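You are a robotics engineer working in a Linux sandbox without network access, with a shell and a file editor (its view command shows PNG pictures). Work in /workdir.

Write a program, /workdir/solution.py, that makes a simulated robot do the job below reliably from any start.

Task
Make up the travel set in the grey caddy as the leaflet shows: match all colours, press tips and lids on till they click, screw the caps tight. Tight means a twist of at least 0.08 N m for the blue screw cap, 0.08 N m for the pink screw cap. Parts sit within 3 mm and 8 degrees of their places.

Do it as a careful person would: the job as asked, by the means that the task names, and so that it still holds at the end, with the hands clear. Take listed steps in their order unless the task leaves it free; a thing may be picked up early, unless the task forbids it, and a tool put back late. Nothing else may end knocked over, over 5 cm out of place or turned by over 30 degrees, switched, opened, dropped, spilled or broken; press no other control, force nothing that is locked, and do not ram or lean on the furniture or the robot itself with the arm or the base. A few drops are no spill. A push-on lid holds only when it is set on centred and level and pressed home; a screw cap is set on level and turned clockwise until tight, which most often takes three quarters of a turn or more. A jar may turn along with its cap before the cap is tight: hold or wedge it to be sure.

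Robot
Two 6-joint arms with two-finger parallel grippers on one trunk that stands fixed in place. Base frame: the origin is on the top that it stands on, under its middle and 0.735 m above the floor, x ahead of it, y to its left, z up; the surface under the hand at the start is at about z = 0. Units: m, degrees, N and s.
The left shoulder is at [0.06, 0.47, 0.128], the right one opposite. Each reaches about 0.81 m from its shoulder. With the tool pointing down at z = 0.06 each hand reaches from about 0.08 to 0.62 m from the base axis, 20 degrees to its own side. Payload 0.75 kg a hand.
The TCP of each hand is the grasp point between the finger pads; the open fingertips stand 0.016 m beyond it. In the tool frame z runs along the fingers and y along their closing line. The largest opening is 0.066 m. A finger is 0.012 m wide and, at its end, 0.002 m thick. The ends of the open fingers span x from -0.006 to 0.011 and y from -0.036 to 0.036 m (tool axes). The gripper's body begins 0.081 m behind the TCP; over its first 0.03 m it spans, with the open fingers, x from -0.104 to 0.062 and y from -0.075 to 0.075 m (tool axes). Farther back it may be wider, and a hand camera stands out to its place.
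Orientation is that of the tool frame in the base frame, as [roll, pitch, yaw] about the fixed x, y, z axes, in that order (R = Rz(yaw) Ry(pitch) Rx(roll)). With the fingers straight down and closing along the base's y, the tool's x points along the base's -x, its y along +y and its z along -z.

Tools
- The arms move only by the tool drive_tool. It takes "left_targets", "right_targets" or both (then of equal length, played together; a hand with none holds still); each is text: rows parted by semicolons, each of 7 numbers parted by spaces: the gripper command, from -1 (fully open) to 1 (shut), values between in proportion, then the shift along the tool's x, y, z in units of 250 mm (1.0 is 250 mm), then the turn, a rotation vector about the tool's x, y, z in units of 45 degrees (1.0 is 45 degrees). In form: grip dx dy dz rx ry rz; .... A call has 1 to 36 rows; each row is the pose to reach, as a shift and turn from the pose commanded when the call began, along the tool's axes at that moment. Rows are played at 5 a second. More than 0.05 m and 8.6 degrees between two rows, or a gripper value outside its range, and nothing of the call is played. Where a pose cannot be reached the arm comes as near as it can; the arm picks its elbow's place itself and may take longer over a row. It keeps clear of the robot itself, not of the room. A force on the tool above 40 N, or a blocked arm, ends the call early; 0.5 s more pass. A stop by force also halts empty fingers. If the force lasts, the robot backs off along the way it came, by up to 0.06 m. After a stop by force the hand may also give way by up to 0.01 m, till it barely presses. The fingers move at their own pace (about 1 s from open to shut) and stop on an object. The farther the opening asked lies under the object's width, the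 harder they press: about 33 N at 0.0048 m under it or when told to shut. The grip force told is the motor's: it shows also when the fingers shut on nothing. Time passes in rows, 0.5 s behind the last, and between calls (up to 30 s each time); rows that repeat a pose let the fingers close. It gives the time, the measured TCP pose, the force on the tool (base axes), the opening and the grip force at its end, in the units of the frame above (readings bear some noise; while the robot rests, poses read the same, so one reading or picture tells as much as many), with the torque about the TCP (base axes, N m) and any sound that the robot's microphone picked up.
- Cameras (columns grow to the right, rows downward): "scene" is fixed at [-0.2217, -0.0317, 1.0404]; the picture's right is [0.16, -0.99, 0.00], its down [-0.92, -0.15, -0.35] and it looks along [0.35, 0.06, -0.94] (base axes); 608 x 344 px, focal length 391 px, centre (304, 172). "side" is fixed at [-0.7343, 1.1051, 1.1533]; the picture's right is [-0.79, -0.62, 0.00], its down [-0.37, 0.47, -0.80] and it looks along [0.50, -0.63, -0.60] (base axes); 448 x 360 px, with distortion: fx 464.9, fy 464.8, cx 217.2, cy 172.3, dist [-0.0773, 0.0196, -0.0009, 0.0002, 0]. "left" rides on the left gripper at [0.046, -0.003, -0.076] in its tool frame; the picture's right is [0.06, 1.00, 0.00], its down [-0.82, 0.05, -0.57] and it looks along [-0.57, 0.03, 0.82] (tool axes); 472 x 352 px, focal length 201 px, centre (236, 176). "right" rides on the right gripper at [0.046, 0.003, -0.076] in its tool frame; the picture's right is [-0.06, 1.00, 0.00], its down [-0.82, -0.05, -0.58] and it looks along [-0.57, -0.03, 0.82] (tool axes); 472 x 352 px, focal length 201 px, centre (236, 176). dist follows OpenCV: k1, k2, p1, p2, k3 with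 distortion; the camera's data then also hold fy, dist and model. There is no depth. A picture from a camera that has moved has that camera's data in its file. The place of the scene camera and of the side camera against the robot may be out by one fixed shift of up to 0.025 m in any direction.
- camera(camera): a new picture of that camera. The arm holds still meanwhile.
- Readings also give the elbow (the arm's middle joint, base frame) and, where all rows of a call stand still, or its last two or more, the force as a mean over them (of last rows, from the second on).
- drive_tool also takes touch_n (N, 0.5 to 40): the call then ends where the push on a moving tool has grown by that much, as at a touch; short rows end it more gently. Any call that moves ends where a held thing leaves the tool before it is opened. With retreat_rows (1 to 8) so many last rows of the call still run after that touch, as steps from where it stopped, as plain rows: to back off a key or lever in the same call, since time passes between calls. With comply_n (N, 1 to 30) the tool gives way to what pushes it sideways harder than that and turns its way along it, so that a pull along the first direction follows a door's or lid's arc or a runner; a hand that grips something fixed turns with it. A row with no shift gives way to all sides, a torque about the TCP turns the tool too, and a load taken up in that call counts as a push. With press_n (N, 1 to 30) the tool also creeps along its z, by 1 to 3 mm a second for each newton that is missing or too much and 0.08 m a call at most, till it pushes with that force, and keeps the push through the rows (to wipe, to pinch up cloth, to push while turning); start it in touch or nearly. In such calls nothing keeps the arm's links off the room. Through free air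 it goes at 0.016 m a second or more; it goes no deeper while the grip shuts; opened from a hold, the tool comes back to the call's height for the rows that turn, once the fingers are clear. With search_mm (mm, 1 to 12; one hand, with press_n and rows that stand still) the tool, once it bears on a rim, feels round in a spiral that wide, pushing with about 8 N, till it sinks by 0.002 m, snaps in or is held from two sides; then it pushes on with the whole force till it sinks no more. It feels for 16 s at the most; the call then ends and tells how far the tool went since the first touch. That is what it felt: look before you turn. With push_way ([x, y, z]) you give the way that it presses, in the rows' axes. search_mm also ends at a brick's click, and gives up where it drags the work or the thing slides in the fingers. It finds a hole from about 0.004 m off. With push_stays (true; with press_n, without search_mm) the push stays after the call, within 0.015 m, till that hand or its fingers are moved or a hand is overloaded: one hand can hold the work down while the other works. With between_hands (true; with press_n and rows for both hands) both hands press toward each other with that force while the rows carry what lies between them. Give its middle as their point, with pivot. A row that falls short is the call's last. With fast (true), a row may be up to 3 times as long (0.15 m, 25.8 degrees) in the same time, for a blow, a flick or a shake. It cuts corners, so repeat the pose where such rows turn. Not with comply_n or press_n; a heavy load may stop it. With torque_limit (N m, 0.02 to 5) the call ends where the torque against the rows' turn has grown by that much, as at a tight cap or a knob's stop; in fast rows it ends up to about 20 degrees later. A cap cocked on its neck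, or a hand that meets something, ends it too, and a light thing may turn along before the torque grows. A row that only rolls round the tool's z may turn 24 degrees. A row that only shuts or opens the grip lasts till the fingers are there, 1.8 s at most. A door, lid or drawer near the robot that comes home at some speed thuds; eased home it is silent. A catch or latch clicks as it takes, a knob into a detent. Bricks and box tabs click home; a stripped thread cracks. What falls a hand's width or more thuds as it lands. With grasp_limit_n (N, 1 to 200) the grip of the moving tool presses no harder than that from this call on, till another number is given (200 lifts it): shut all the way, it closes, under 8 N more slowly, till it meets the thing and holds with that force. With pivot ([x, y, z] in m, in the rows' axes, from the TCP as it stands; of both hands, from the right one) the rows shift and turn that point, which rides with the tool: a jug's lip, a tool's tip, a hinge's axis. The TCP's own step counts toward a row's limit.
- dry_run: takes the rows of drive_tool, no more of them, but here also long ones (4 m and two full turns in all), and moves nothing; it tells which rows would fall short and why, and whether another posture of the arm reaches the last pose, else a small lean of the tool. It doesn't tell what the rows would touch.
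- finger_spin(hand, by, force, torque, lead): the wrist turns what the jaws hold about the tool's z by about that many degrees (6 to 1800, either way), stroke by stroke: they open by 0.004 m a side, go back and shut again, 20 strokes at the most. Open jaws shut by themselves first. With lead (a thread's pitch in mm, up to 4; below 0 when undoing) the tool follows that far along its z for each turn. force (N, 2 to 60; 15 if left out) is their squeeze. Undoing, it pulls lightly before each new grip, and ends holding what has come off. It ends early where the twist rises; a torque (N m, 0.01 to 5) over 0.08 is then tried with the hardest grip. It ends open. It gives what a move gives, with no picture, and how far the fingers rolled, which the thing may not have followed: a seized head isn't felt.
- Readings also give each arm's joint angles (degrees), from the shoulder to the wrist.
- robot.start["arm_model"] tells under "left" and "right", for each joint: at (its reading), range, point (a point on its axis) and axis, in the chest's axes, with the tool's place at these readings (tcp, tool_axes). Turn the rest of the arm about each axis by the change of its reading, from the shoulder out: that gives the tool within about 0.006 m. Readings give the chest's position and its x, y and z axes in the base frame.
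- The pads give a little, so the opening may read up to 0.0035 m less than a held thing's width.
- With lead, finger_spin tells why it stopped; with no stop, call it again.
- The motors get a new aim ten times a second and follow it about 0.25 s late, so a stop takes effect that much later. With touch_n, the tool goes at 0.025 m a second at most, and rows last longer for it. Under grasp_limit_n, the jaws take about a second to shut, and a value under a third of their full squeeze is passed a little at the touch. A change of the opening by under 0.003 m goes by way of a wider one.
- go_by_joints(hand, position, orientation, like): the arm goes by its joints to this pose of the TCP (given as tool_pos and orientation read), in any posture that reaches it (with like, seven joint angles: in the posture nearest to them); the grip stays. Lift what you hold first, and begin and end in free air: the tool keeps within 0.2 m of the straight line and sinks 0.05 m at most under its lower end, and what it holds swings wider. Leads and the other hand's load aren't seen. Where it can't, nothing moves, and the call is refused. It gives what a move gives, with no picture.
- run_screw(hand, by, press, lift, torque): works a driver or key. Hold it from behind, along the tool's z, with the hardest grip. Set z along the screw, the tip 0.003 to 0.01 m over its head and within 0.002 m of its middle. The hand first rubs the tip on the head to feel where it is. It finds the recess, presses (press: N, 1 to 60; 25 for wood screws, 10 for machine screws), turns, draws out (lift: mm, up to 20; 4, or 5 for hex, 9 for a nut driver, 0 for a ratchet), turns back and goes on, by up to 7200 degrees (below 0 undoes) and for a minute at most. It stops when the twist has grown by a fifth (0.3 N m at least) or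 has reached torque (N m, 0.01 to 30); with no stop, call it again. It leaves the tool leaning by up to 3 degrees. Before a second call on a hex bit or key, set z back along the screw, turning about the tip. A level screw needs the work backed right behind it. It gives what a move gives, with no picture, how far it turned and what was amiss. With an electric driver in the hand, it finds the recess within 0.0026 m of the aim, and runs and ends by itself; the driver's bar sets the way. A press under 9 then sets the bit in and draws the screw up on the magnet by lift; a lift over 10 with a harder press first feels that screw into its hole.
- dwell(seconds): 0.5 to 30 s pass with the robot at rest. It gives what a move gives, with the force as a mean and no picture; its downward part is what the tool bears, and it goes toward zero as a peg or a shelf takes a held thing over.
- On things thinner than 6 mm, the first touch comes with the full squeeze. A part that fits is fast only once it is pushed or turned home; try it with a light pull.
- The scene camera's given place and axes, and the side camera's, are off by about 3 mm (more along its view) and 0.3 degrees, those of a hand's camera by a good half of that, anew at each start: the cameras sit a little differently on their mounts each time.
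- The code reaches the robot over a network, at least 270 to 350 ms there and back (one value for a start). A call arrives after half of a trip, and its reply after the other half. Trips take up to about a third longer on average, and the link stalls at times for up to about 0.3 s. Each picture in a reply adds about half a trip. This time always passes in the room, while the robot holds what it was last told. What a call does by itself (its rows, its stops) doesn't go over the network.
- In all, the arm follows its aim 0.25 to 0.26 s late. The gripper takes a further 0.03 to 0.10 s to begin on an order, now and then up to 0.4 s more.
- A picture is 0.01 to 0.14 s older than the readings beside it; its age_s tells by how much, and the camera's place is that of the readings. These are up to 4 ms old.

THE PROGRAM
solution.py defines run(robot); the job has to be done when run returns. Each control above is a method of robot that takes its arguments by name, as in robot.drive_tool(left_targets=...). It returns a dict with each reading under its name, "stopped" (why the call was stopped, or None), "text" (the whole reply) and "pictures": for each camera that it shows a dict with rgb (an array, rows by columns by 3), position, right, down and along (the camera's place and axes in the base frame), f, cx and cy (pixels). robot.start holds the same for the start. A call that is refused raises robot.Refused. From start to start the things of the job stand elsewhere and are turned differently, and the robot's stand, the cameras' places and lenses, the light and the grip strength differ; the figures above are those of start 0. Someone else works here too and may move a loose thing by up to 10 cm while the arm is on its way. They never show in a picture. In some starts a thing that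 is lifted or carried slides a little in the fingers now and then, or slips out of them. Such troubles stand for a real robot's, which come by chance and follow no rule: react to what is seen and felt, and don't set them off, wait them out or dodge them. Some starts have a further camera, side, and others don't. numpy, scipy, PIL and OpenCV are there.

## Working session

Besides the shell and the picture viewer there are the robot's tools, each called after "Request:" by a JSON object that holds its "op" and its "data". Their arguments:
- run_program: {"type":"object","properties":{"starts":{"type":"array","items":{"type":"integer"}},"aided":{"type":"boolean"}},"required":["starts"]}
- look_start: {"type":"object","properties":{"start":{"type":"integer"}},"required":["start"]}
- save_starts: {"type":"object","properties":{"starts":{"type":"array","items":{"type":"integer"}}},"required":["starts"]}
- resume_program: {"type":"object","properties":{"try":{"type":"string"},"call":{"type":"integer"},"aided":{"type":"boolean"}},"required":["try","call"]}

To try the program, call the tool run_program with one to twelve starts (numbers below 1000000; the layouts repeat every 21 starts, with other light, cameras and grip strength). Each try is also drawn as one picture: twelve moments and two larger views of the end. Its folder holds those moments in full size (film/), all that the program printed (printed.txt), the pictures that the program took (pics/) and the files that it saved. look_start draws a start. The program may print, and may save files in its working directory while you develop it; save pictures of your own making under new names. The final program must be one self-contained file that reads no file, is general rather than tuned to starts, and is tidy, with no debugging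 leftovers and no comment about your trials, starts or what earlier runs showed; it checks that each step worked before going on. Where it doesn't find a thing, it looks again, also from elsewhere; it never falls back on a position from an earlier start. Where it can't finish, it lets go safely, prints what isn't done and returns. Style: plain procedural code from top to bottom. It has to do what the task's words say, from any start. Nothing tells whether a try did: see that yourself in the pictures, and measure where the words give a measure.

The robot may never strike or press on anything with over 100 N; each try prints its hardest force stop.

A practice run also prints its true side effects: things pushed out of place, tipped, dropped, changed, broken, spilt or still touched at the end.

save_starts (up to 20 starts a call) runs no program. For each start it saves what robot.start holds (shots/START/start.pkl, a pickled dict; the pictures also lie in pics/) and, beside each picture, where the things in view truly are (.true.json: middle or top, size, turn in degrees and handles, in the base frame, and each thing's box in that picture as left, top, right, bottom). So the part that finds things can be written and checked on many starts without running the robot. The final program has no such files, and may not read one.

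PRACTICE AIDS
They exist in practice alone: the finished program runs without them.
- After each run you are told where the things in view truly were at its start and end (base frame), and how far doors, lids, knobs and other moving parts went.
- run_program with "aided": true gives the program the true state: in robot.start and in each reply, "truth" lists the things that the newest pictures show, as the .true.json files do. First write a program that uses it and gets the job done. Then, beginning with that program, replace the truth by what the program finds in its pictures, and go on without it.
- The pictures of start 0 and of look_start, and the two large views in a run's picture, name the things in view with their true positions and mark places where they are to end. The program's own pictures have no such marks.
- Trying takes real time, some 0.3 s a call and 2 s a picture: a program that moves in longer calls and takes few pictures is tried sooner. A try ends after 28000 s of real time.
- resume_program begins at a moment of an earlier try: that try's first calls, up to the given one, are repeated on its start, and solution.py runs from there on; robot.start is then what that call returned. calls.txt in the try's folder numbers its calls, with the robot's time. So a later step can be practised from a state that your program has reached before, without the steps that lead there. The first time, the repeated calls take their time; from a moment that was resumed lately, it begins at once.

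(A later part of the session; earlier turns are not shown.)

```bash
cd /workdir && ls && cat build.sh && wc -l src/*.py dev/*.py && cat src/1_geom.py src/2_shapes.py
```

```text
__pycache__
build.sh
crop.py
dev
mont.py
pics
runs
shots
solution.py
src
start0
t1.py
t10.py
t11.py
t12.py
t13.py
t14.py
t15.py
t16.py
t17.py
t18.py
t19.py
t2.py
t20.py
t21.py
t22.py
t23.py
t24.py
t25.py
t26.py
t27.py
t28.py
t29.py
t3.py
t30.py
t31.py
t32.py
t33.py
t4.py
t5.py
t6.py
t7.py
t8.py
t9.py
truth.py
v
#!/bin/bash
# usage: build.sh [extra files]  -> solution.py
cd /workdir; cat src/[0-9]_*.py "$@" > solution.py; python -m py_compile solution.py && wc -l solution.py
  156 src/1_geom.py
  189 src/2_shapes.py
  266 src/3_move.py
  184 src/4_see.py
   93 src/5_find.py
   94 src/6_plan.py
   54 src/7_handle.py
   40 src/9_run.py
   28 dev/aid.py
   96 dev/cadfit.py
   59 dev/collect1.py
   44 dev/dims.py
   31 dev/errfit.py
   62 dev/exp2.py
   40 dev/kin.py
   10 dev/last.py
   79 dev/off.py
   42 dev/rec.py
   13 dev/topdown.py
   39 dev/x1.py
   15 dev/x2.py
   33 dev/x_body.py
   40 dev/x_close.py
 1707 total
"""Makes up the lens travel set in its caddy.

Poses are 4 x 4 matrices in the base frame, in metres; the tables of shapes are in millimetres.
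"""
import cv2
import numpy as np
from scipy.optimize import least_squares
from scipy.spatial.transform import Rotation

MM = 0.001
DEG = np.pi / 180
X, Y, Z = 0, 1, 2


# ---------------------------------------------------------------- poses

def pose(rotation=np.eye(3), position=(0, 0, 0)):
    rotation, position = np.asarray(rotation, float), np.asarray(position, float)
    result = np.zeros(np.broadcast_shapes(rotation.shape[:-2], position.shape[:-1]) + (4, 4))
    result[..., :3, :3] = rotation
    result[..., :3, 3] = position
    result[..., 3, 3] = 1
    return result


def shift(x=0, y=0, z=0):
    return pose(position=np.stack(np.broadcast_arrays(x, y, z), -1))


def turn(axis, angle):
    result = pose(position=np.zeros(np.shape(angle) + (3,)))
    i, j = (axis + 1) % 3, (axis + 2) % 3
    result[..., i, i] = result[..., j, j] = np.cos(angle)
    result[..., j, i] = np.sin(angle)
    result[..., i, j] = -np.sin(angle)
    return result


def inverse(frame):
    back = np.swapaxes(frame[..., :3, :3], -1, -2)
    return pose(back, -(back @ frame[..., :3, 3:])[..., 0])


def rotated(frame, vectors):
    return np.asarray(vectors, float) @ np.swapaxes(frame[..., :3, :3], -1, -2)


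def mapped(frame, points):
    origin = frame[..., :3, 3]
    return rotated(frame, points) + (origin if np.ndim(points) == 1 else origin[..., None, :])


def nudged(frame, step):
    """The frame shifted by step[:3] and turned about its origin by step[3:], in the outer axes."""
    step = np.asarray(step, float)
    spin = Rotation.from_rotvec(step[..., 3:].reshape(-1, 3)).as_matrix().reshape(step.shape[:-1] + (3, 3))
    return pose(spin @ frame[..., :3, :3], frame[..., :3, 3] + step[..., :3])


def offset(frame, base):
    """The step that nudges base into frame."""
    spin = Rotation.from_matrix(frame[:3, :3] @ base[:3, :3].T).as_rotvec()
    return np.r_[frame[:3, 3] - base[:3, 3], spin]


def length(vectors):
    return np.linalg.norm(vectors, axis=-1)


def unit(vectors):
    return vectors / (length(vectors)[..., None] + 1e-12)


def lean(frame):
    return np.arccos(np.clip(frame[..., 2, 2], -1, 1))


def heading(frame):
    return np.arctan2(frame[..., 1, 0] - frame[..., 0, 1], frame[..., 0, 0] + frame[..., 1, 1])


def upright(frame):
    return pose(position=frame[:3, 3]) @ turn(Z, heading(frame))


def pointing_down(x, y, z, yaw, pitch=0, roll=0):
    return shift(x, y, z) @ turn(Z, yaw * DEG) @ turn(Y, pitch * DEG) @ turn(X, roll * DEG) @ turn(Y, np.pi)


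# ---------------------------------------------------------------- arms

HANDS = ('left', 'right')
SIDE = {'left': 1.0, 'right': -1.0}
SHOULDER = {hand: np.array([0.06, 0.47 * SIDE[hand], 0.128]) for hand in HANDS}
ELBOW, FOREARM, HAND_LENGTH = (0.05955, 0.3), 0.3, 0.1998
JOINT_RANGE = np.array([[-170, -95, 14, -120, 10, -171], [170, 66, 172, 120, 123, 171]]) * DEG
TOOL_SKEW = -0.0008


def links(hand, q):
    """Frames of the upper arm, forearm, forearm end, wrist and tool."""
    q, sense = np.asarray(q, float), -SIDE[hand]
    upper = shift(*SHOULDER[hand]) @ turn(Z, sense * q[..., 0]) @ turn(Y, q[..., 1])
    fore = upper @ shift(ELBOW[0], 0, ELBOW[1]) @ turn(Y, q[..., 2])
    end = fore @ shift(z=FOREARM) @ turn(Z, sense * q[..., 3])
    wrist = end @ turn(Y, q[..., 4])
    tool = wrist @ turn(Z, sense * (q[..., 5] - TOOL_SKEW)) @ shift(z=HAND_LENGTH) @ turn(Y, TOOL_SKEW)
    return upper, fore, end, wrist, tool


def forward(hand, q):
    return links(hand, q)[4]


def backward(hand, tool):
    """Joint angles for a tool pose; NaN where it is out of reach."""
    sense = -SIDE[hand]
    wrist = tool @ turn(Y, -TOOL_SKEW) @ shift(z=-HAND_LENGTH)
    at = wrist[..., :3, 3] - SHOULDER[hand]
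    bearing, radius = np.arctan2(at[..., 1], at[..., 0]), length(at[..., :2])
    upper, crook = np.hypot(*ELBOW), np.arctan2(*ELBOW)
    cosine = (length(at) ** 2 - upper ** 2 - FOREARM ** 2) / (2 * upper * FOREARM)
    bend = np.arccos(np.where(abs(cosine) <= 1, cosine, np.nan))
    q1 = np.arctan2(radius, at[..., 2]) - np.arctan2(FOREARM * np.sin(bend), upper + FOREARM * cosine) - crook
    rest = inverse(turn(Z, bearing) @ turn(Y, q1 + bend + crook)) @ wrist
    return np.stack([sense * bearing, q1, bend + crook, sense * np.arctan2(rest[..., 1, 2], rest[..., 0, 2]),
                     lean(rest), sense * np.arctan2(rest[..., 2, 1], -rest[..., 2, 0]) + TOOL_SKEW], -1)


def within_range(q, spare=0.0):
    return np.all((q >= JOINT_RANGE[0] + spare) & (q <= JOINT_RANGE[1] - spare), -1)


def joint_axes(hand, q):
    """Axis of each joint and a point on it."""
    upper, fore, end, wrist, _ = links(hand, q)
    sense = -SIDE[hand]
    axes = [np.broadcast_to([0, 0, sense], upper.shape[:-2] + (3,)), upper[..., :3, 1], fore[..., :3, 1],
            sense * fore[..., :3, 2], wrist[..., :3, 1], sense * wrist[..., :3, 2]]
    return np.stack(axes, -2), np.stack([f[..., :3, 3] for f in (upper, upper, fore, end, end, end)], -2)


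def jacobian(hand, q, point):
    axes, origins = joint_axes(hand, q)
    return np.vstack([np.cross(axes, point - origins).T, axes.T])


def weight_torques(hand, q):
    upper, fore, _, wrist, tool = links(hand, q)
    axes, origins = joint_axes(hand, q)
    torques = np.zeros(np.shape(q))
    for mass, frame, centre, last in ((0.8, upper, (0.04, 0, 0.204), 1), (0.74, fore, (0, 0, 0.18), 2),
                                      (0.12, wrist, (0, 0, 0.045), 4), (0.68, tool, (-0.02, 0, -0.1), 5)):
        moments = np.cross(mapped(frame, centre)[..., None, :] - origins, [0, 0, -9.81 * mass])
        torques += (moments * axes).sum(-1) * (np.arange(6) <= last)
    return torques


# ---------------------------------------------------------------- shapes

# How an edge shows: the mix of red, green and blue that is higher on its inner side (none: any step in brightness).
EDGE_MIX = {'blue': (-1, 0, 1), 'pink': (0.8, -1.2, 0.4), 'green': (-0.7, 1.2, -0.5), 'yellow': (0.5, 0.6, -1.1),
            'wood': (1, 0, -1), 'white': (0.3, 0.3, 0.4), 'dark': (-0.35, -0.35, -0.35), 'any': (0, 0, 0)}


def piece(profile, colour=None, core=(0, 0), at=(0, 0), marks=None, solid=True, hull=True):
    """A body swept round a rounded rectangle, whose straight sides have the half lengths core.

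    The profile lists (corner radius, height[, share of the core]), outward along the bottom, up, and inward over
    the top. Its outline shows in colour; marks tells how the rims at some points of the profile show.
    """
    profile = np.array([(*point, 1)[:3] for point in profile], float)
    marks = marks or {}
    blocks = [(*at, *np.multiply(core, max(a[2], b[2]) if a[2] == b[2] else (a[2] + b[2]) / 2), a[0], b[0], a[1], b[1])
              for a, b in zip(profile, profile[1:]) if solid and b[1] > a[1]]
    if not colour and not marks:
        return {'blocks': np.reshape(blocks, (-1, 8)) * MM}
    spacing = max(3.0, max(core) / 9)
    rings, ring_marks = [], []
    for k, (a, b) in enumerate(zip(profile, profile[1:])):
        span = np.hypot(b[0] - a[0] + (b[2] - a[2]) * max(core), b[1] - a[1])
        cuts = int(np.ceil(span / spacing)) if colour else 1
        rings += [a + (b - a) * i / cuts for i in range(cuts)]
        ring_marks += [marks.get(k, '')] + [''] * (cuts - 1)
    rings = np.array(rings + [profile[-1]])
    arc = 4 if max(core) else 8 if profile[:, 0].max() > 4.5 else 4
    anchors, rays = [], []
    for quarter, signs in enumerate(((1, 1), (-1, 1), (-1, -1), (1, -1))):
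        corner, following = np.multiply(core, signs), np.multiply(core, (-signs[1], signs[0]))
        cuts = int(np.ceil(length(following - corner) / spacing))
        anchors += [corner] * arc + [corner + (following - corner) * i / cuts for i in range(cuts)]
        rays += [(quarter + i / arc) * np.pi / 2 for i in range(arc)] + [(quarter + 1) * np.pi / 2] * cuts
    rays = np.stack([np.cos(rays), np.sin(rays), np.zeros(len(rays))], -1)
    grid = np.c_[anchors, np.zeros(len(rays))] * rings[:, 2, None, None] + rays * rings[:, 0, None, None] * (1 + 0.2 / arc ** 2)
    grid = (grid + np.c_[np.tile(at, (len(rings), 1)), rings[:, 1]][:, None]) * MM
    ahead = np.roll(grid, -1, 1)
    areas = np.cross(ahead[1:] - grid[:-1], grid[1:] - ahead[:-1]) / 2
    normals = unit(areas)
    count, outlined = len(rays), bool(colour and hull)
    rim_mix = np.repeat(np.array([EDGE_MIX[mark or colour or 'any'] for mark in ring_marks[1:]], float)[:, None], count, 1)
    rim_convex = (normals[:-1] * unit(grid[2:] - grid[1:-1])).sum(-1) < -0.02
    rim_rule = np.where(np.array(ring_marks[1:])[:, None] != '', 2, rim_convex * outlined)
    before = np.roll(normals, 1, 1)
    side_rule = ((before * unit((ahead - grid)[1:] + (ahead - grid)[:-1])).sum(-1) < -0.02) * outlined
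    rims = [(grid + ahead)[1:-1] / 2, (ahead - grid)[1:-1], normals[:-1], normals[1:],
            np.broadcast_to(rays, rim_mix.shape), rim_mix, rim_rule[..., None]]
    sides = [(grid[1:] + grid[:-1]) / 2, grid[1:] - grid[:-1], normals, before, normals,
             np.broadcast_to(EDGE_MIX[colour or 'any'], normals.shape), side_rule[..., None]]
    edges = np.vstack([np.concatenate(columns, -1).reshape(-1, 19) for columns in (rims, sides)])
    edges = edges[(edges[:, 18] > 0) & (length(edges[:, 3:6]) > 1e-5)]
    skin = np.concatenate([(grid[1:] + grid[:-1] + ahead[1:] + ahead[:-1]) / 4, areas], -1).reshape(-1, 6)
    return {'blocks': np.reshape(blocks, (-1, 8)) * MM, 'edges': edges, 'colour': colour,
            'skin': skin[length(skin[:, 3:]) > 1e-9]}


def slab(width, depth, bottom, top, radius=0.5, at=(0, 0), **looks):
    return piece([(0, bottom, 0), (radius, bottom), (radius, top), (0, top, 0)],
                 core=(width / 2 - radius, depth / 2 - radius), at=at, **looks)


def post(radius, bottom, top, at=(0, 0), **looks):
    return slab(2 * radius, 2 * radius, bottom, top, radius, at, **looks)


def patch(width, depth, radius, height, at, mark):
    """A painted patch, or the mouth of a pocket, on a level face."""
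    return piece([(radius + 0.4, height), (radius, height), (radius - 0.4, height)],
                 core=(width / 2 - radius, depth / 2 - radius), at=at, marks={1: mark}, solid=False)


def shape(*pieces):
    """Blocks (what is solid), edges (what a fit follows) and skin (what shows in a colour) of a thing."""
    blocks = np.vstack([p['blocks'] for p in pieces])
    reach = blocks[:, 2:4] + blocks[:, 4:6].max(1, keepdims=True)
    low = np.r_[(blocks[:, :2] - reach).min(0), blocks[:, 6].min()]
    high = np.r_[(blocks[:, :2] + reach).max(0), blocks[:, 7].max()]
    result = {'blocks': blocks, 'centre': (low + high) / 2, 'half': (high - low) / 2, 'skin': {},
              'edges': np.vstack([p.get('edges', np.zeros((0, 19))) for p in pieces])}
    for colour in {p.get('colour') for p in pieces} - {None}:
        faces = np.vstack([p['skin'] for p in pieces if p.get('colour') == colour])
        total = np.cumsum(length(faces[:, 3:]))
        picks = faces[np.searchsorted(total, np.sort(np.arange(1, 241) * 0.6180339 % 1) * total[-1])]
        result['skin'][colour] = np.c_[picks[:, :3], unit(picks[:, 3:]) * total[-1] / len(picks)]
    return result


CADDY_TOP, BOARD_TOP = 28, 8
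POCKETS = {'blue bottle': (-56, 24), 'pink bottle': (-2, 24), 'case': (-29, -26), 'mirror': (52, 26),
           'applicator': (52, -24)}
DOTS = {'blue': (-56, 45, 4), 'pink': (-2, 45, 4), 'white': (-71, -26, 3.5), 'green': (13, -26, 3.5)}
WELLS = {'green lid': (18, 0), 'white lid': (-18, 0)}

SHAPES = {
    'table': shape(slab(3000, 3000, -100, 0)),
    'wall': shape(slab(3000, 200, 0, 1500)),
    'mast foot': shape(post(52, 0, 36), post(43, 36, 75), post(30, 75, 112)),
    'mast': shape(post(26, 0, 490), post(95, 520, 690, (75, 0))),
    'left base': shape(slab(228, 216, 0, 84, 97, (-3, 0)), post(53, 84, 165), slab(220, 190, 0, 84, 70, (-90, 0))),
    'leaflet': shape(slab(424, 304, -160, 0, at=(0, 150))),
    'caddy': shape(slab(170, 104, 0, CADDY_TOP, 8, marks={2: 'any'}),
                   patch(26.7, 26.7, 2, CADDY_TOP, POCKETS['blue bottle'], 'dark'),
                   patch(26.7, 26.7, 2, CADDY_TOP, POCKETS['pink bottle'], 'dark'),
                   patch(71, 33, 2, CADDY_TOP, POCKETS['case'], 'dark'),
                   patch(48.8, 4.7, 1, CADDY_TOP, POCKETS['mirror'], 'dark'),
                   patch(13, 13, 6.5, CADDY_TOP, POCKETS['applicator'], 'dark'),
                   *[patch(2 * r, 2 * r, r, CADDY_TOP, (x, y), colour) for colour, (x, y, r) in DOTS.items()]),
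    'left board': shape(slab(190, 200, 0, BOARD_TOP, colour='wood'), post(9, 8, 20, (0, 65)),
                        post(9, 8, 14, (0, 0)), post(9, 8, 14, (0, -65))),
    'right board': shape(slab(170, 200, 0, BOARD_TOP, colour='wood'), slab(52, 16, 8, 22, at=(0, 66)),
                         slab(10, 25, 8, 13, at=(8, -64)), slab(10, 25, 8, 13, at=(-36, -64))),
    'case': shape(slab(70, 32, 0, 8, 6, marks={2: 'any'}),
                  *[piece([(11.8, 8), (11.8, 17), (10, 17), (10, 9)], name.split()[0], at=at) for name, at in WELLS.items()]),
    'mirror': shape(slab(48, 4, 0, 58, colour='dark')),
    'applicator': shape(piece([(0, 0), (5.9, 0), (5.9, 43.2), (2.8, 50), (2.8, 55), (5.5, 59.7), (0, 59.7)], 'yellow')),
}
SHAPES['right base'] = SHAPES['left base']
for _colour in ('blue', 'pink'):
    SHAPES[_colour + ' bottle'] = shape(
        piece([(0, 0, 0), (3.9, 0), (4.9, 1), (4.9, 46.3), (7.8, 54, 0), (7.8, 66, 0), (4.6, 66, 0), (4.6, 62, 0)], _colour,
              core=(8, 8), marks={6: 'dark'}))
    SHAPES[_colour + ' tip'] = shape(
        piece([(0, 0), (4.2, 0), (4.2, 7), (7.3, 7), (7.3, 9.5), (5.5, 9.5), (5.2, 18), (1.5, 24), (0, 24)], _colour))
    SHAPES[_colour + ' cap'] = shape(piece([(8.5, 3), (8.5, 0), (11.4, 0), (11.4, 30.7), (0, 30.7)], _colour, marks={1: 'dark'}))
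for _colour in ('green', 'white'):
    SHAPES[_colour + ' lid'] = shape(post(14.5, 0, 11.5, colour=_colour))

FURNITURE = {
    'table': pose(), 'wall': shift(0, -0.695, 0), 'mast foot': pose(), 'mast': shift(0, 0, 0.105) @ turn(Y, -19 * DEG),
    'left base': shift(*SHOULDER['left'][:2], 0), 'right base': shift(*SHOULDER['right'][:2], 0),
}
LEAFLET_PANEL = shift(0, -0.0965, 0) @ turn(X, 62 * DEG)

# Where things stand now.
place = {}


def depth_outside(name, frame, points):
    """Signed distance of the points from a thing's blocks."""
    blocks = SHAPES[name]['blocks']
    local = mapped(inverse(frame), points)[..., None, :]
    dx, dy = (abs(local[..., k] - blocks[:, k]) - blocks[:, 2 + k] for k in (X, Y))
    up = np.clip((local[..., Z] - blocks[:, 6]) / (blocks[:, 7] - blocks[:, 6]), 0, 1)
    side = np.hypot(np.maximum(dx, 0), np.maximum(dy, 0)) + np.minimum(np.maximum(dx, dy), 0)
    side -= blocks[:, 4] + (blocks[:, 5] - blocks[:, 4]) * up
    dz = np.maximum(blocks[:, 6] - local[..., Z], local[..., Z] - blocks[:, 7])
    return (np.hypot(np.maximum(side, 0), np.maximum(dz, 0)) + np.minimum(np.maximum(side, dz), 0)).min(-1)


def distance(points, things, limit):
    """Distance of the points from the nearest of the things, up to the limit."""
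    flat = points.reshape(-1, 3)
    result = np.full(len(flat), limit)
    low, high = flat.min(0, initial=9), flat.max(0, initial=-9)
    for name, frame in things.items():
        middle = mapped(frame, SHAPES[name]['centre'])
        half = abs(frame[:3, :3]) @ SHAPES[name]['half'] + limit
        if (middle - half > high).any() or (middle + half < low).any():
            continue
        near = np.flatnonzero(abs(flat[:, Z] - middle[Z]) < half[Z])
        near = near[(abs(flat[near, Y] - middle[Y]) < half[Y]) & (abs(flat[near, X] - middle[X]) < half[X])]
        result[near] = np.minimum(result[near], depth_outside(name, frame, flat[near]))
    return result.reshape(points.shape[:-1])


def all_but(*names):
    return {name: frame for name, frame in place.items() if name not in names}


def finger_balls():
    """Balls (x, y beyond the pad, z, radius) that fill one finger."""
    balls = [(x, 20, -70, 14) for x in (-9, 9)]
    for back in (1, 4, 8, 13, 20, 28, 38, 50, 61):
        inner, outer = 0.09 * back, np.interp(back, (0, 10, 31, 50, 66), (2, 6.5, 15, 19, 21))
        radius = (outer - inner) / 2
        balls += [(x, inner + radius, 16 - back, radius)
                  for x in np.linspace(-2.5 - 0.36 * back + radius, 7.5 + 0.38 * back - radius, 4)]
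    return np.array(balls) * MM


FINGER_BALLS = finger_balls()
HAND_BALLS = np.array([(x, y, -92, 16) for x in (-9, 9) for y in (-63, -42, -21, 0, 21, 42, 63)]
                      + [(x, y, z, 23) for x, z in ((-86, -116), (-66, -126)) for y in (-9, 9)]
                      + [(48, 0, -78, 16), (-42, 0, -130, 18), (-6, 0, -120, 36), (0, 0, -160, 40), (0, 0, -200, 42)]) * MM
UPPER_BALLS = np.array([(0, 0, z, 32) for z in (80, 130, 180, 230)] + [(x, y, 298, 42) for x in (10, 60) for y in (-24, 24)]) * MM
FORE_BALLS = np.array([(0, 0, z, 42) for z in (50, 100, 150, 200, 250)]) * MM
```

```bash
cd /workdir && cat src/3_move.py
```

```text
# ---------------------------------------------------------------- moving

OPEN = 0.066
STIFFNESS = np.array([43, 250, 230, 10, 55, 10.0])
FRICTION_BAND = np.array([0.3, 0.6, 0.38, 0.12, 0.12, 0.4]) * DEG
FLEX = np.array([0, -0.01, -0.06, -0.17, -0.17, 0]) * DEG

# Per hand: q (joints as read), aim (joints as commanded), width, error and flex (true joints less those read),
# base (the arm's shift on its stand), mount (the camera on the tool), part (what it holds) and hold (that part's pose in the tool frame).
arms = {}
session = {}


class Trouble(Exception):
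    """A step cannot go on as planned."""


def true_joints(hand, q):
    return q + arms[hand]['error'] + arms[hand]['flex'] * weight_torques(hand, q)


def tool_pose(hand, q=None):
    return arms[hand]['base'] @ forward(hand, true_joints(hand, arms[hand]['q'] if q is None else q))


def joints_for(hand, tool):
    """The readings at which the tool truly has this pose."""
    q = backward(hand, inverse(arms[hand]['base']) @ tool) - arms[hand]['error']
    return q - arms[hand]['flex'] * weight_torques(hand, q)


def read_pose(reply, hand):
    return pose(Rotation.from_euler('xyz', reply[hand + '_orientation'], degrees=True).as_matrix(), reply[hand + '_tool_pos'])


def note(reply):
    for hand in HANDS:
        arm = arms[hand]
        q = backward(hand, read_pose(reply, hand))
        coarse = np.delete(reply[hand + '_joint angles'], 2) * DEG
        arm['q'] = q if (abs(q - coarse) < 2 * DEG).all() else coarse
        arm['width'] = reply[hand + '_grip_width']
        arm['sure'] &= not reply['stopped']
        if arm['part']:
            place[arm['part']] = tool_pose(hand) @ arm['hold']
    return reply


def resting_aim(hand, q, way):
    """The command that brings the soft joints to rest at q when they come along the given way."""
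    sag = (np.array([0, -0.7, 0.55, 0, 0, 0]) + [0, 0.235, 0, 0, 0, 0] * weight_torques(hand, q)) * DEG
    return q - sag + arms[hand]['bias'] + FRICTION_BAND * np.clip(way / (0.03 * DEG), -1, 1)


def renew_aim(hand):
    """Rows count from the commanded pose; where that is not surely known, it is set anew."""
    arm = arms[hand]
    arm['bias'] = np.zeros(6)
    arm['aim'] = resting_aim(hand, arm['q'], 0)
    tool = forward(hand, arm['aim'])
    try:
        note(session['robot'].go_by_joints(hand=hand, position=tool[:3, 3].tolist(), like=np.insert(arm['q'] / DEG, 2, 0).tolist(),
                                           orientation=Rotation.from_matrix(tool[:3, :3]).as_euler('xyz', degrees=True).tolist()))
        arm['sure'] = True
    except session['robot'].Refused:
        pass


def as_rows(hand, start, aims, openings):
    steps = inverse(forward(hand, start)) @ forward(hand, aims)
    grips = np.clip(1 - 2 * np.broadcast_to(openings, len(aims)) / OPEN, -1, 1)
    rows = np.c_[grips, steps[:, :3, 3] / 0.25, Rotation.from_matrix(steps[:, :3, :3]).as_rotvec(degrees=True) / 45]
    return ';'.join(' '.join('%.6f' % value for value in row) for row in rows)


def play(hand, aims, opening=None, **options):
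    """Drives the hand through these commands, one a row; gives the last reply."""
    arm = arms[hand]
    if opening is not None:
        arm['opening'] = opening
    if not np.isfinite(aims).all():
        raise Trouble('the %s arm cannot reach there' % hand)
    for first in range(0, len(aims), 36):
        batch = np.array(aims[first:first + 36])
        reply = note(session['robot'].drive_tool(**{hand + '_targets': as_rows(hand, arm['aim'], batch, arm['opening'])}, **options))
        arm['aim'] = batch[-1]
        if reply['stopped'] or 'out of reach' in reply['text']:
            arm.update(aim=resting_aim(hand, arm['q'], 0), sure=False)
            raise Trouble('the %s arm was stopped: %s' % (hand, reply['stopped'] or 'out of reach'))
    return reply


def stay(hand, rows=2, opening=None, **options):
    return play(hand, [arms[hand]['aim']] * rows, opening, **options)


def rows_along(hand, corners, stride, swing):
    """Commands along straight joint moves, with the tool's steps under stride and swing, easing into each corner."""
    aims = []
    for a, b in zip(corners, corners[1:]):
        share = np.linspace(0, 1, 41)
        tools = forward(hand, a + (b - a) * share[:, None])
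        turns = Rotation.from_matrix(np.swapaxes(tools[:-1, :3, :3], 1, 2) @ tools[1:, :3, :3]).magnitude()
        effort = np.maximum(length(np.diff(tools[:, :3, 3], axis=0)) / stride, turns / swing)
        effort = np.r_[0, np.cumsum(np.maximum(effort, abs(b - a).max() / 40 / (1.5 * swing)) + 1e-9)]
        count = int(np.ceil(effort[-1] + 0.2))
        marks = np.r_[np.arange(1, count + 1) / count * max(effort[-1] - 0.2, 0.8 * effort[-1]), effort[-1]]
        aims += list(a + (b - a) * np.interp(marks, effort, share)[:, None])
    return aims


def body_balls(hand, q, opening):
    """Centres and radii of balls that fill the arm; the fingers' come first."""
    upper, fore, _, _, tool = (arms[hand]['base'] @ frame for frame in links(hand, true_joints(hand, q)))
    finger = FINGER_BALLS + [0, opening / 2, 0, 0]
    groups = ((tool, np.vstack([finger, finger * [1, -1, 1, 1], HAND_BALLS])), (fore, FORE_BALLS), (upper, UPPER_BALLS))
    return (np.concatenate([mapped(frame, balls[:, :3]) for frame, balls in groups], -2),
            np.concatenate([balls[:, 3] for _, balls in groups]))


def outline_points(name):
    return np.vstack(list(SHAPES[name]['skin'].values()) + [SHAPES[name]['edges'][::6, :6]])[::5, :3]


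def clearance(hand, q, opening, things, load=None, limit=0.03, robot_too=True):
    """Least gap, up to the limit, that the arm and its load (name, pose in the tool) leave at each row of q."""
    q = np.atleast_2d(q)
    centres, radii = body_balls(hand, q, opening)
    own = hand + ' base'
    small, on_hand = radii < 0.02, 2 * len(FINGER_BALLS) + len(HAND_BALLS)
    others = {name: frame for name, frame in things.items() if name != own}
    gaps = [distance(centres[:, group], others, limit + radii[group].max()) - radii[group] for group in (small, ~small)]
    if robot_too:
        gaps.append(distance(centres[:, :on_hand], {own: place[own]}, limit + 0.045) - radii[:on_hand])
        other = HANDS[1 - HANDS.index(hand)]
        far_centres, far_radii = body_balls(other, arms[other]['q'], arms[other]['width'])
        big, far_big = radii > 0.007, far_radii > 0.007
        gaps.append((length(centres[:, big, None] - far_centres[far_big]) - far_radii[far_big]).min(-1) - radii[big] - 0.02)
        bulk = slice(on_hand - len(HAND_BALLS), on_hand - 2)
        gaps.append((length(centres[:, bulk, None] - centres[:, None, -len(UPPER_BALLS):]) - UPPER_BALLS[:, 3]).min(-1) - radii[bulk])
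    if load:
        gaps.append(distance(mapped(tool_pose(hand, q) @ load[1], outline_points(load[0])), things, limit))
    return np.minimum(np.hstack(gaps).min(1), limit)


def load_of(hand):
    return (arms[hand]['part'], arms[hand]['hold']) if arms[hand]['part'] else None


def plan_path(hand, start, goal, opening):
    """Corners of a free way in joint space, or None."""
    load, things = load_of(hand), all_but(arms[hand]['part'])
    ends = np.array([start, goal])
    end_gaps = clearance(hand, ends, opening, things, load)
    if end_gaps[1] < 0:
        return None
    end_points = tool_pose(hand, ends)[:, :3, 3]

    def free(a, b, margin):
        count = int(np.ceil((abs(b - a) * [0.5, 0.55, 0.45, 0.25, 0.25, 0.12]).sum() / 0.015)) + 1
        q = np.linspace(a, b, count + 1)
        away = length(tool_pose(hand, q)[:, None, :3, 3] - end_points)
        needed = np.minimum(margin, (end_gaps - 0.003 + 0.12 * away).min(1))
        return (clearance(hand, q, opening, things, load) >= needed).all()

    def raised(q, rise, back=0.0):
        tool = tool_pose(hand, q)
        inward = unit(SHOULDER[hand] - tool[:3, 3]) * [1, 1, 0]
        return joints_for(hand, shift(*(inward * back + [0, 0, rise])) @ tool)

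    if free(start, goal, 0.025):
        return [start, goal]
    middle = (start + goal) / 2
    routes = [[raised(middle, rise, back)] for rise, back in ((0.05, 0), (0.1, 0.03))]
    for height, back in ((0.13, 0), (0.17, 0.02), (0.22, 0.05)):
        routes.append([raised(q, height - point[Z], back) for q, point in zip(ends, end_points) if point[Z] < height])
    rng = np.random.default_rng(0)
    for _ in range(60):
        first, second = rng.uniform(0.03, 0.14, 2)
        via = start + (goal - start) * rng.uniform(0, 1, 6) + rng.normal(0, 10 * DEG, 6) * [1, 1, 1, 0, 1, 1]
        routes.append([raised(start, first, rng.uniform(0, 0.05))] * rng.integers(2) + [raised(via, rng.uniform(0, 0.12))]
                      + [raised(goal, second, rng.uniform(0, 0.05))] * rng.integers(2))
    for margin, some in ((0.02, routes[:20]), (0.01, routes)):
        for vias in some:
            corners = [start] + vias + [goal]
            if vias and within_range(np.array(vias)).all() and all(free(a, b, margin) for a, b in zip(corners, corners[1:])):
                return corners
    return None


def travel(hand, goal, opening=None):
    """Goes to these joint readings by a free way."""
    arm = arms[hand]
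    if not arm['sure']:
        renew_aim(hand)
    width = arm['width'] if opening is None else max(opening, arm['width'])
    corners = plan_path(hand, arm['q'], goal, width) if within_range(goal) else None
    if corners is None:
        raise Trouble('there is no free way for the %s arm' % hand)
    arm['bias'] = np.zeros(6)
    aims = [arm['aim']] + [resting_aim(hand, b, b - a) for a, b in zip(corners, corners[1:])]
    play(hand, rows_along(hand, aims, 0.06 if arm['part'] else 0.075, 19 * DEG) + aims[-1:], opening, fast=True)
    arm['sure'] &= bool((abs(arm['q'] - goal) < 2.5 * DEG).all())


def follow(hand, q, opening=None, free=True):
    """Takes the joints through these readings; in free air it learns from where they come to rest."""
    arm = arms[hand]
    start = arm['q']
    ways = np.diff(np.vstack([start, q]), axis=0) * len(q)
    aims = list(resting_aim(hand, q, ways))
    reply = play(hand, aims + aims[-1:], opening)
    if free:
        moved = (abs(ways[-1]) > 0.03 * DEG) & (abs(q[-1] - arm['q']) < 1.5 * DEG)
        arm['bias'] = arm['bias'] + moved * (q[-1] - arm['q'])
    return reply


def glide(hand, goal, speed=0.06, opening=None, free=True):
    """Moves the tool straight to the goal."""
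    start = tool_pose(hand)
    step = offset(goal, start)
    count = int(np.ceil(max(length(step[:3]) / (0.2 * speed), length(step[3:]) / (5 * DEG), 1)))
    q = joints_for(hand, nudged(start, step * np.linspace(0, 1, count + 1)[:, None]))
    return follow(hand, arms[hand]['q'] + q[1:] - q[0], opening, free)


def fine_step(hand, at, miss):
    """The joint step that moves the tool's point at by miss; it spares the sticky big joints where a slight lean will do."""
    weights = np.array([1, 1, 1, 0.02, 0.02, 0.02])
    matrix = jacobian(hand, true_joints(hand, arms[hand]['q']), at)
    for joints in ([1, 3, 4, 5], [1, 2, 3, 4, 5], [0, 1, 3, 4, 5], [0, 1, 2, 3, 4, 5]):
        step = np.zeros(6)
        step[joints] = np.linalg.lstsq(matrix[:, joints] * weights[:, None], miss * weights, rcond=None)[0]
        if length((matrix @ step - miss)[3:]) < 0.7 * DEG:
            break
    return step


def trim(hand, goal, point, tolerance, tries=5):
    """Brings a point that rides with the tool (in the tool frame) exactly to its place at the goal."""
    for _ in range(tries):
        tool = tool_pose(hand)
        at = mapped(tool, point)
        miss = np.r_[mapped(goal, point) - at, offset(goal, tool)[3:]]
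        dbg('    trim', miss[:3] / MM, miss[3:] / DEG, arms[hand]['bias'] / DEG)
        if length(miss[:3] * [1, 1, 0.5]) < tolerance and length(miss[3:]) < 1.2 * DEG:
            break
        if length(miss[:3]) > 4 * MM or length(miss[3:]) > 3 * DEG:
            glide(hand, goal, 0.04)
        else:
            follow(hand, arms[hand]['q'] + fine_step(hand, at, miss)[None])


def press(hand, at, force, rows=5):
    """Builds up a downward push at this point of the tool, where it bears on something."""
    arm = arms[hand]
    give = jacobian(hand, arm['q'], at)[:3].T @ [0, 0, -force] / STIFFNESS
    aims = [resting_aim(hand, arm['q'], give * [0, 1, 0.2, 0, 0.2, 0]) + give * min(k / rows, 1) for k in range(1, rows + 2)]
    return play(hand, aims)


def home(hand):
    return joints_for(hand, pointing_down(0.27, 0.40 * SIDE[hand], 0.2, -20 * SIDE[hand]))
```

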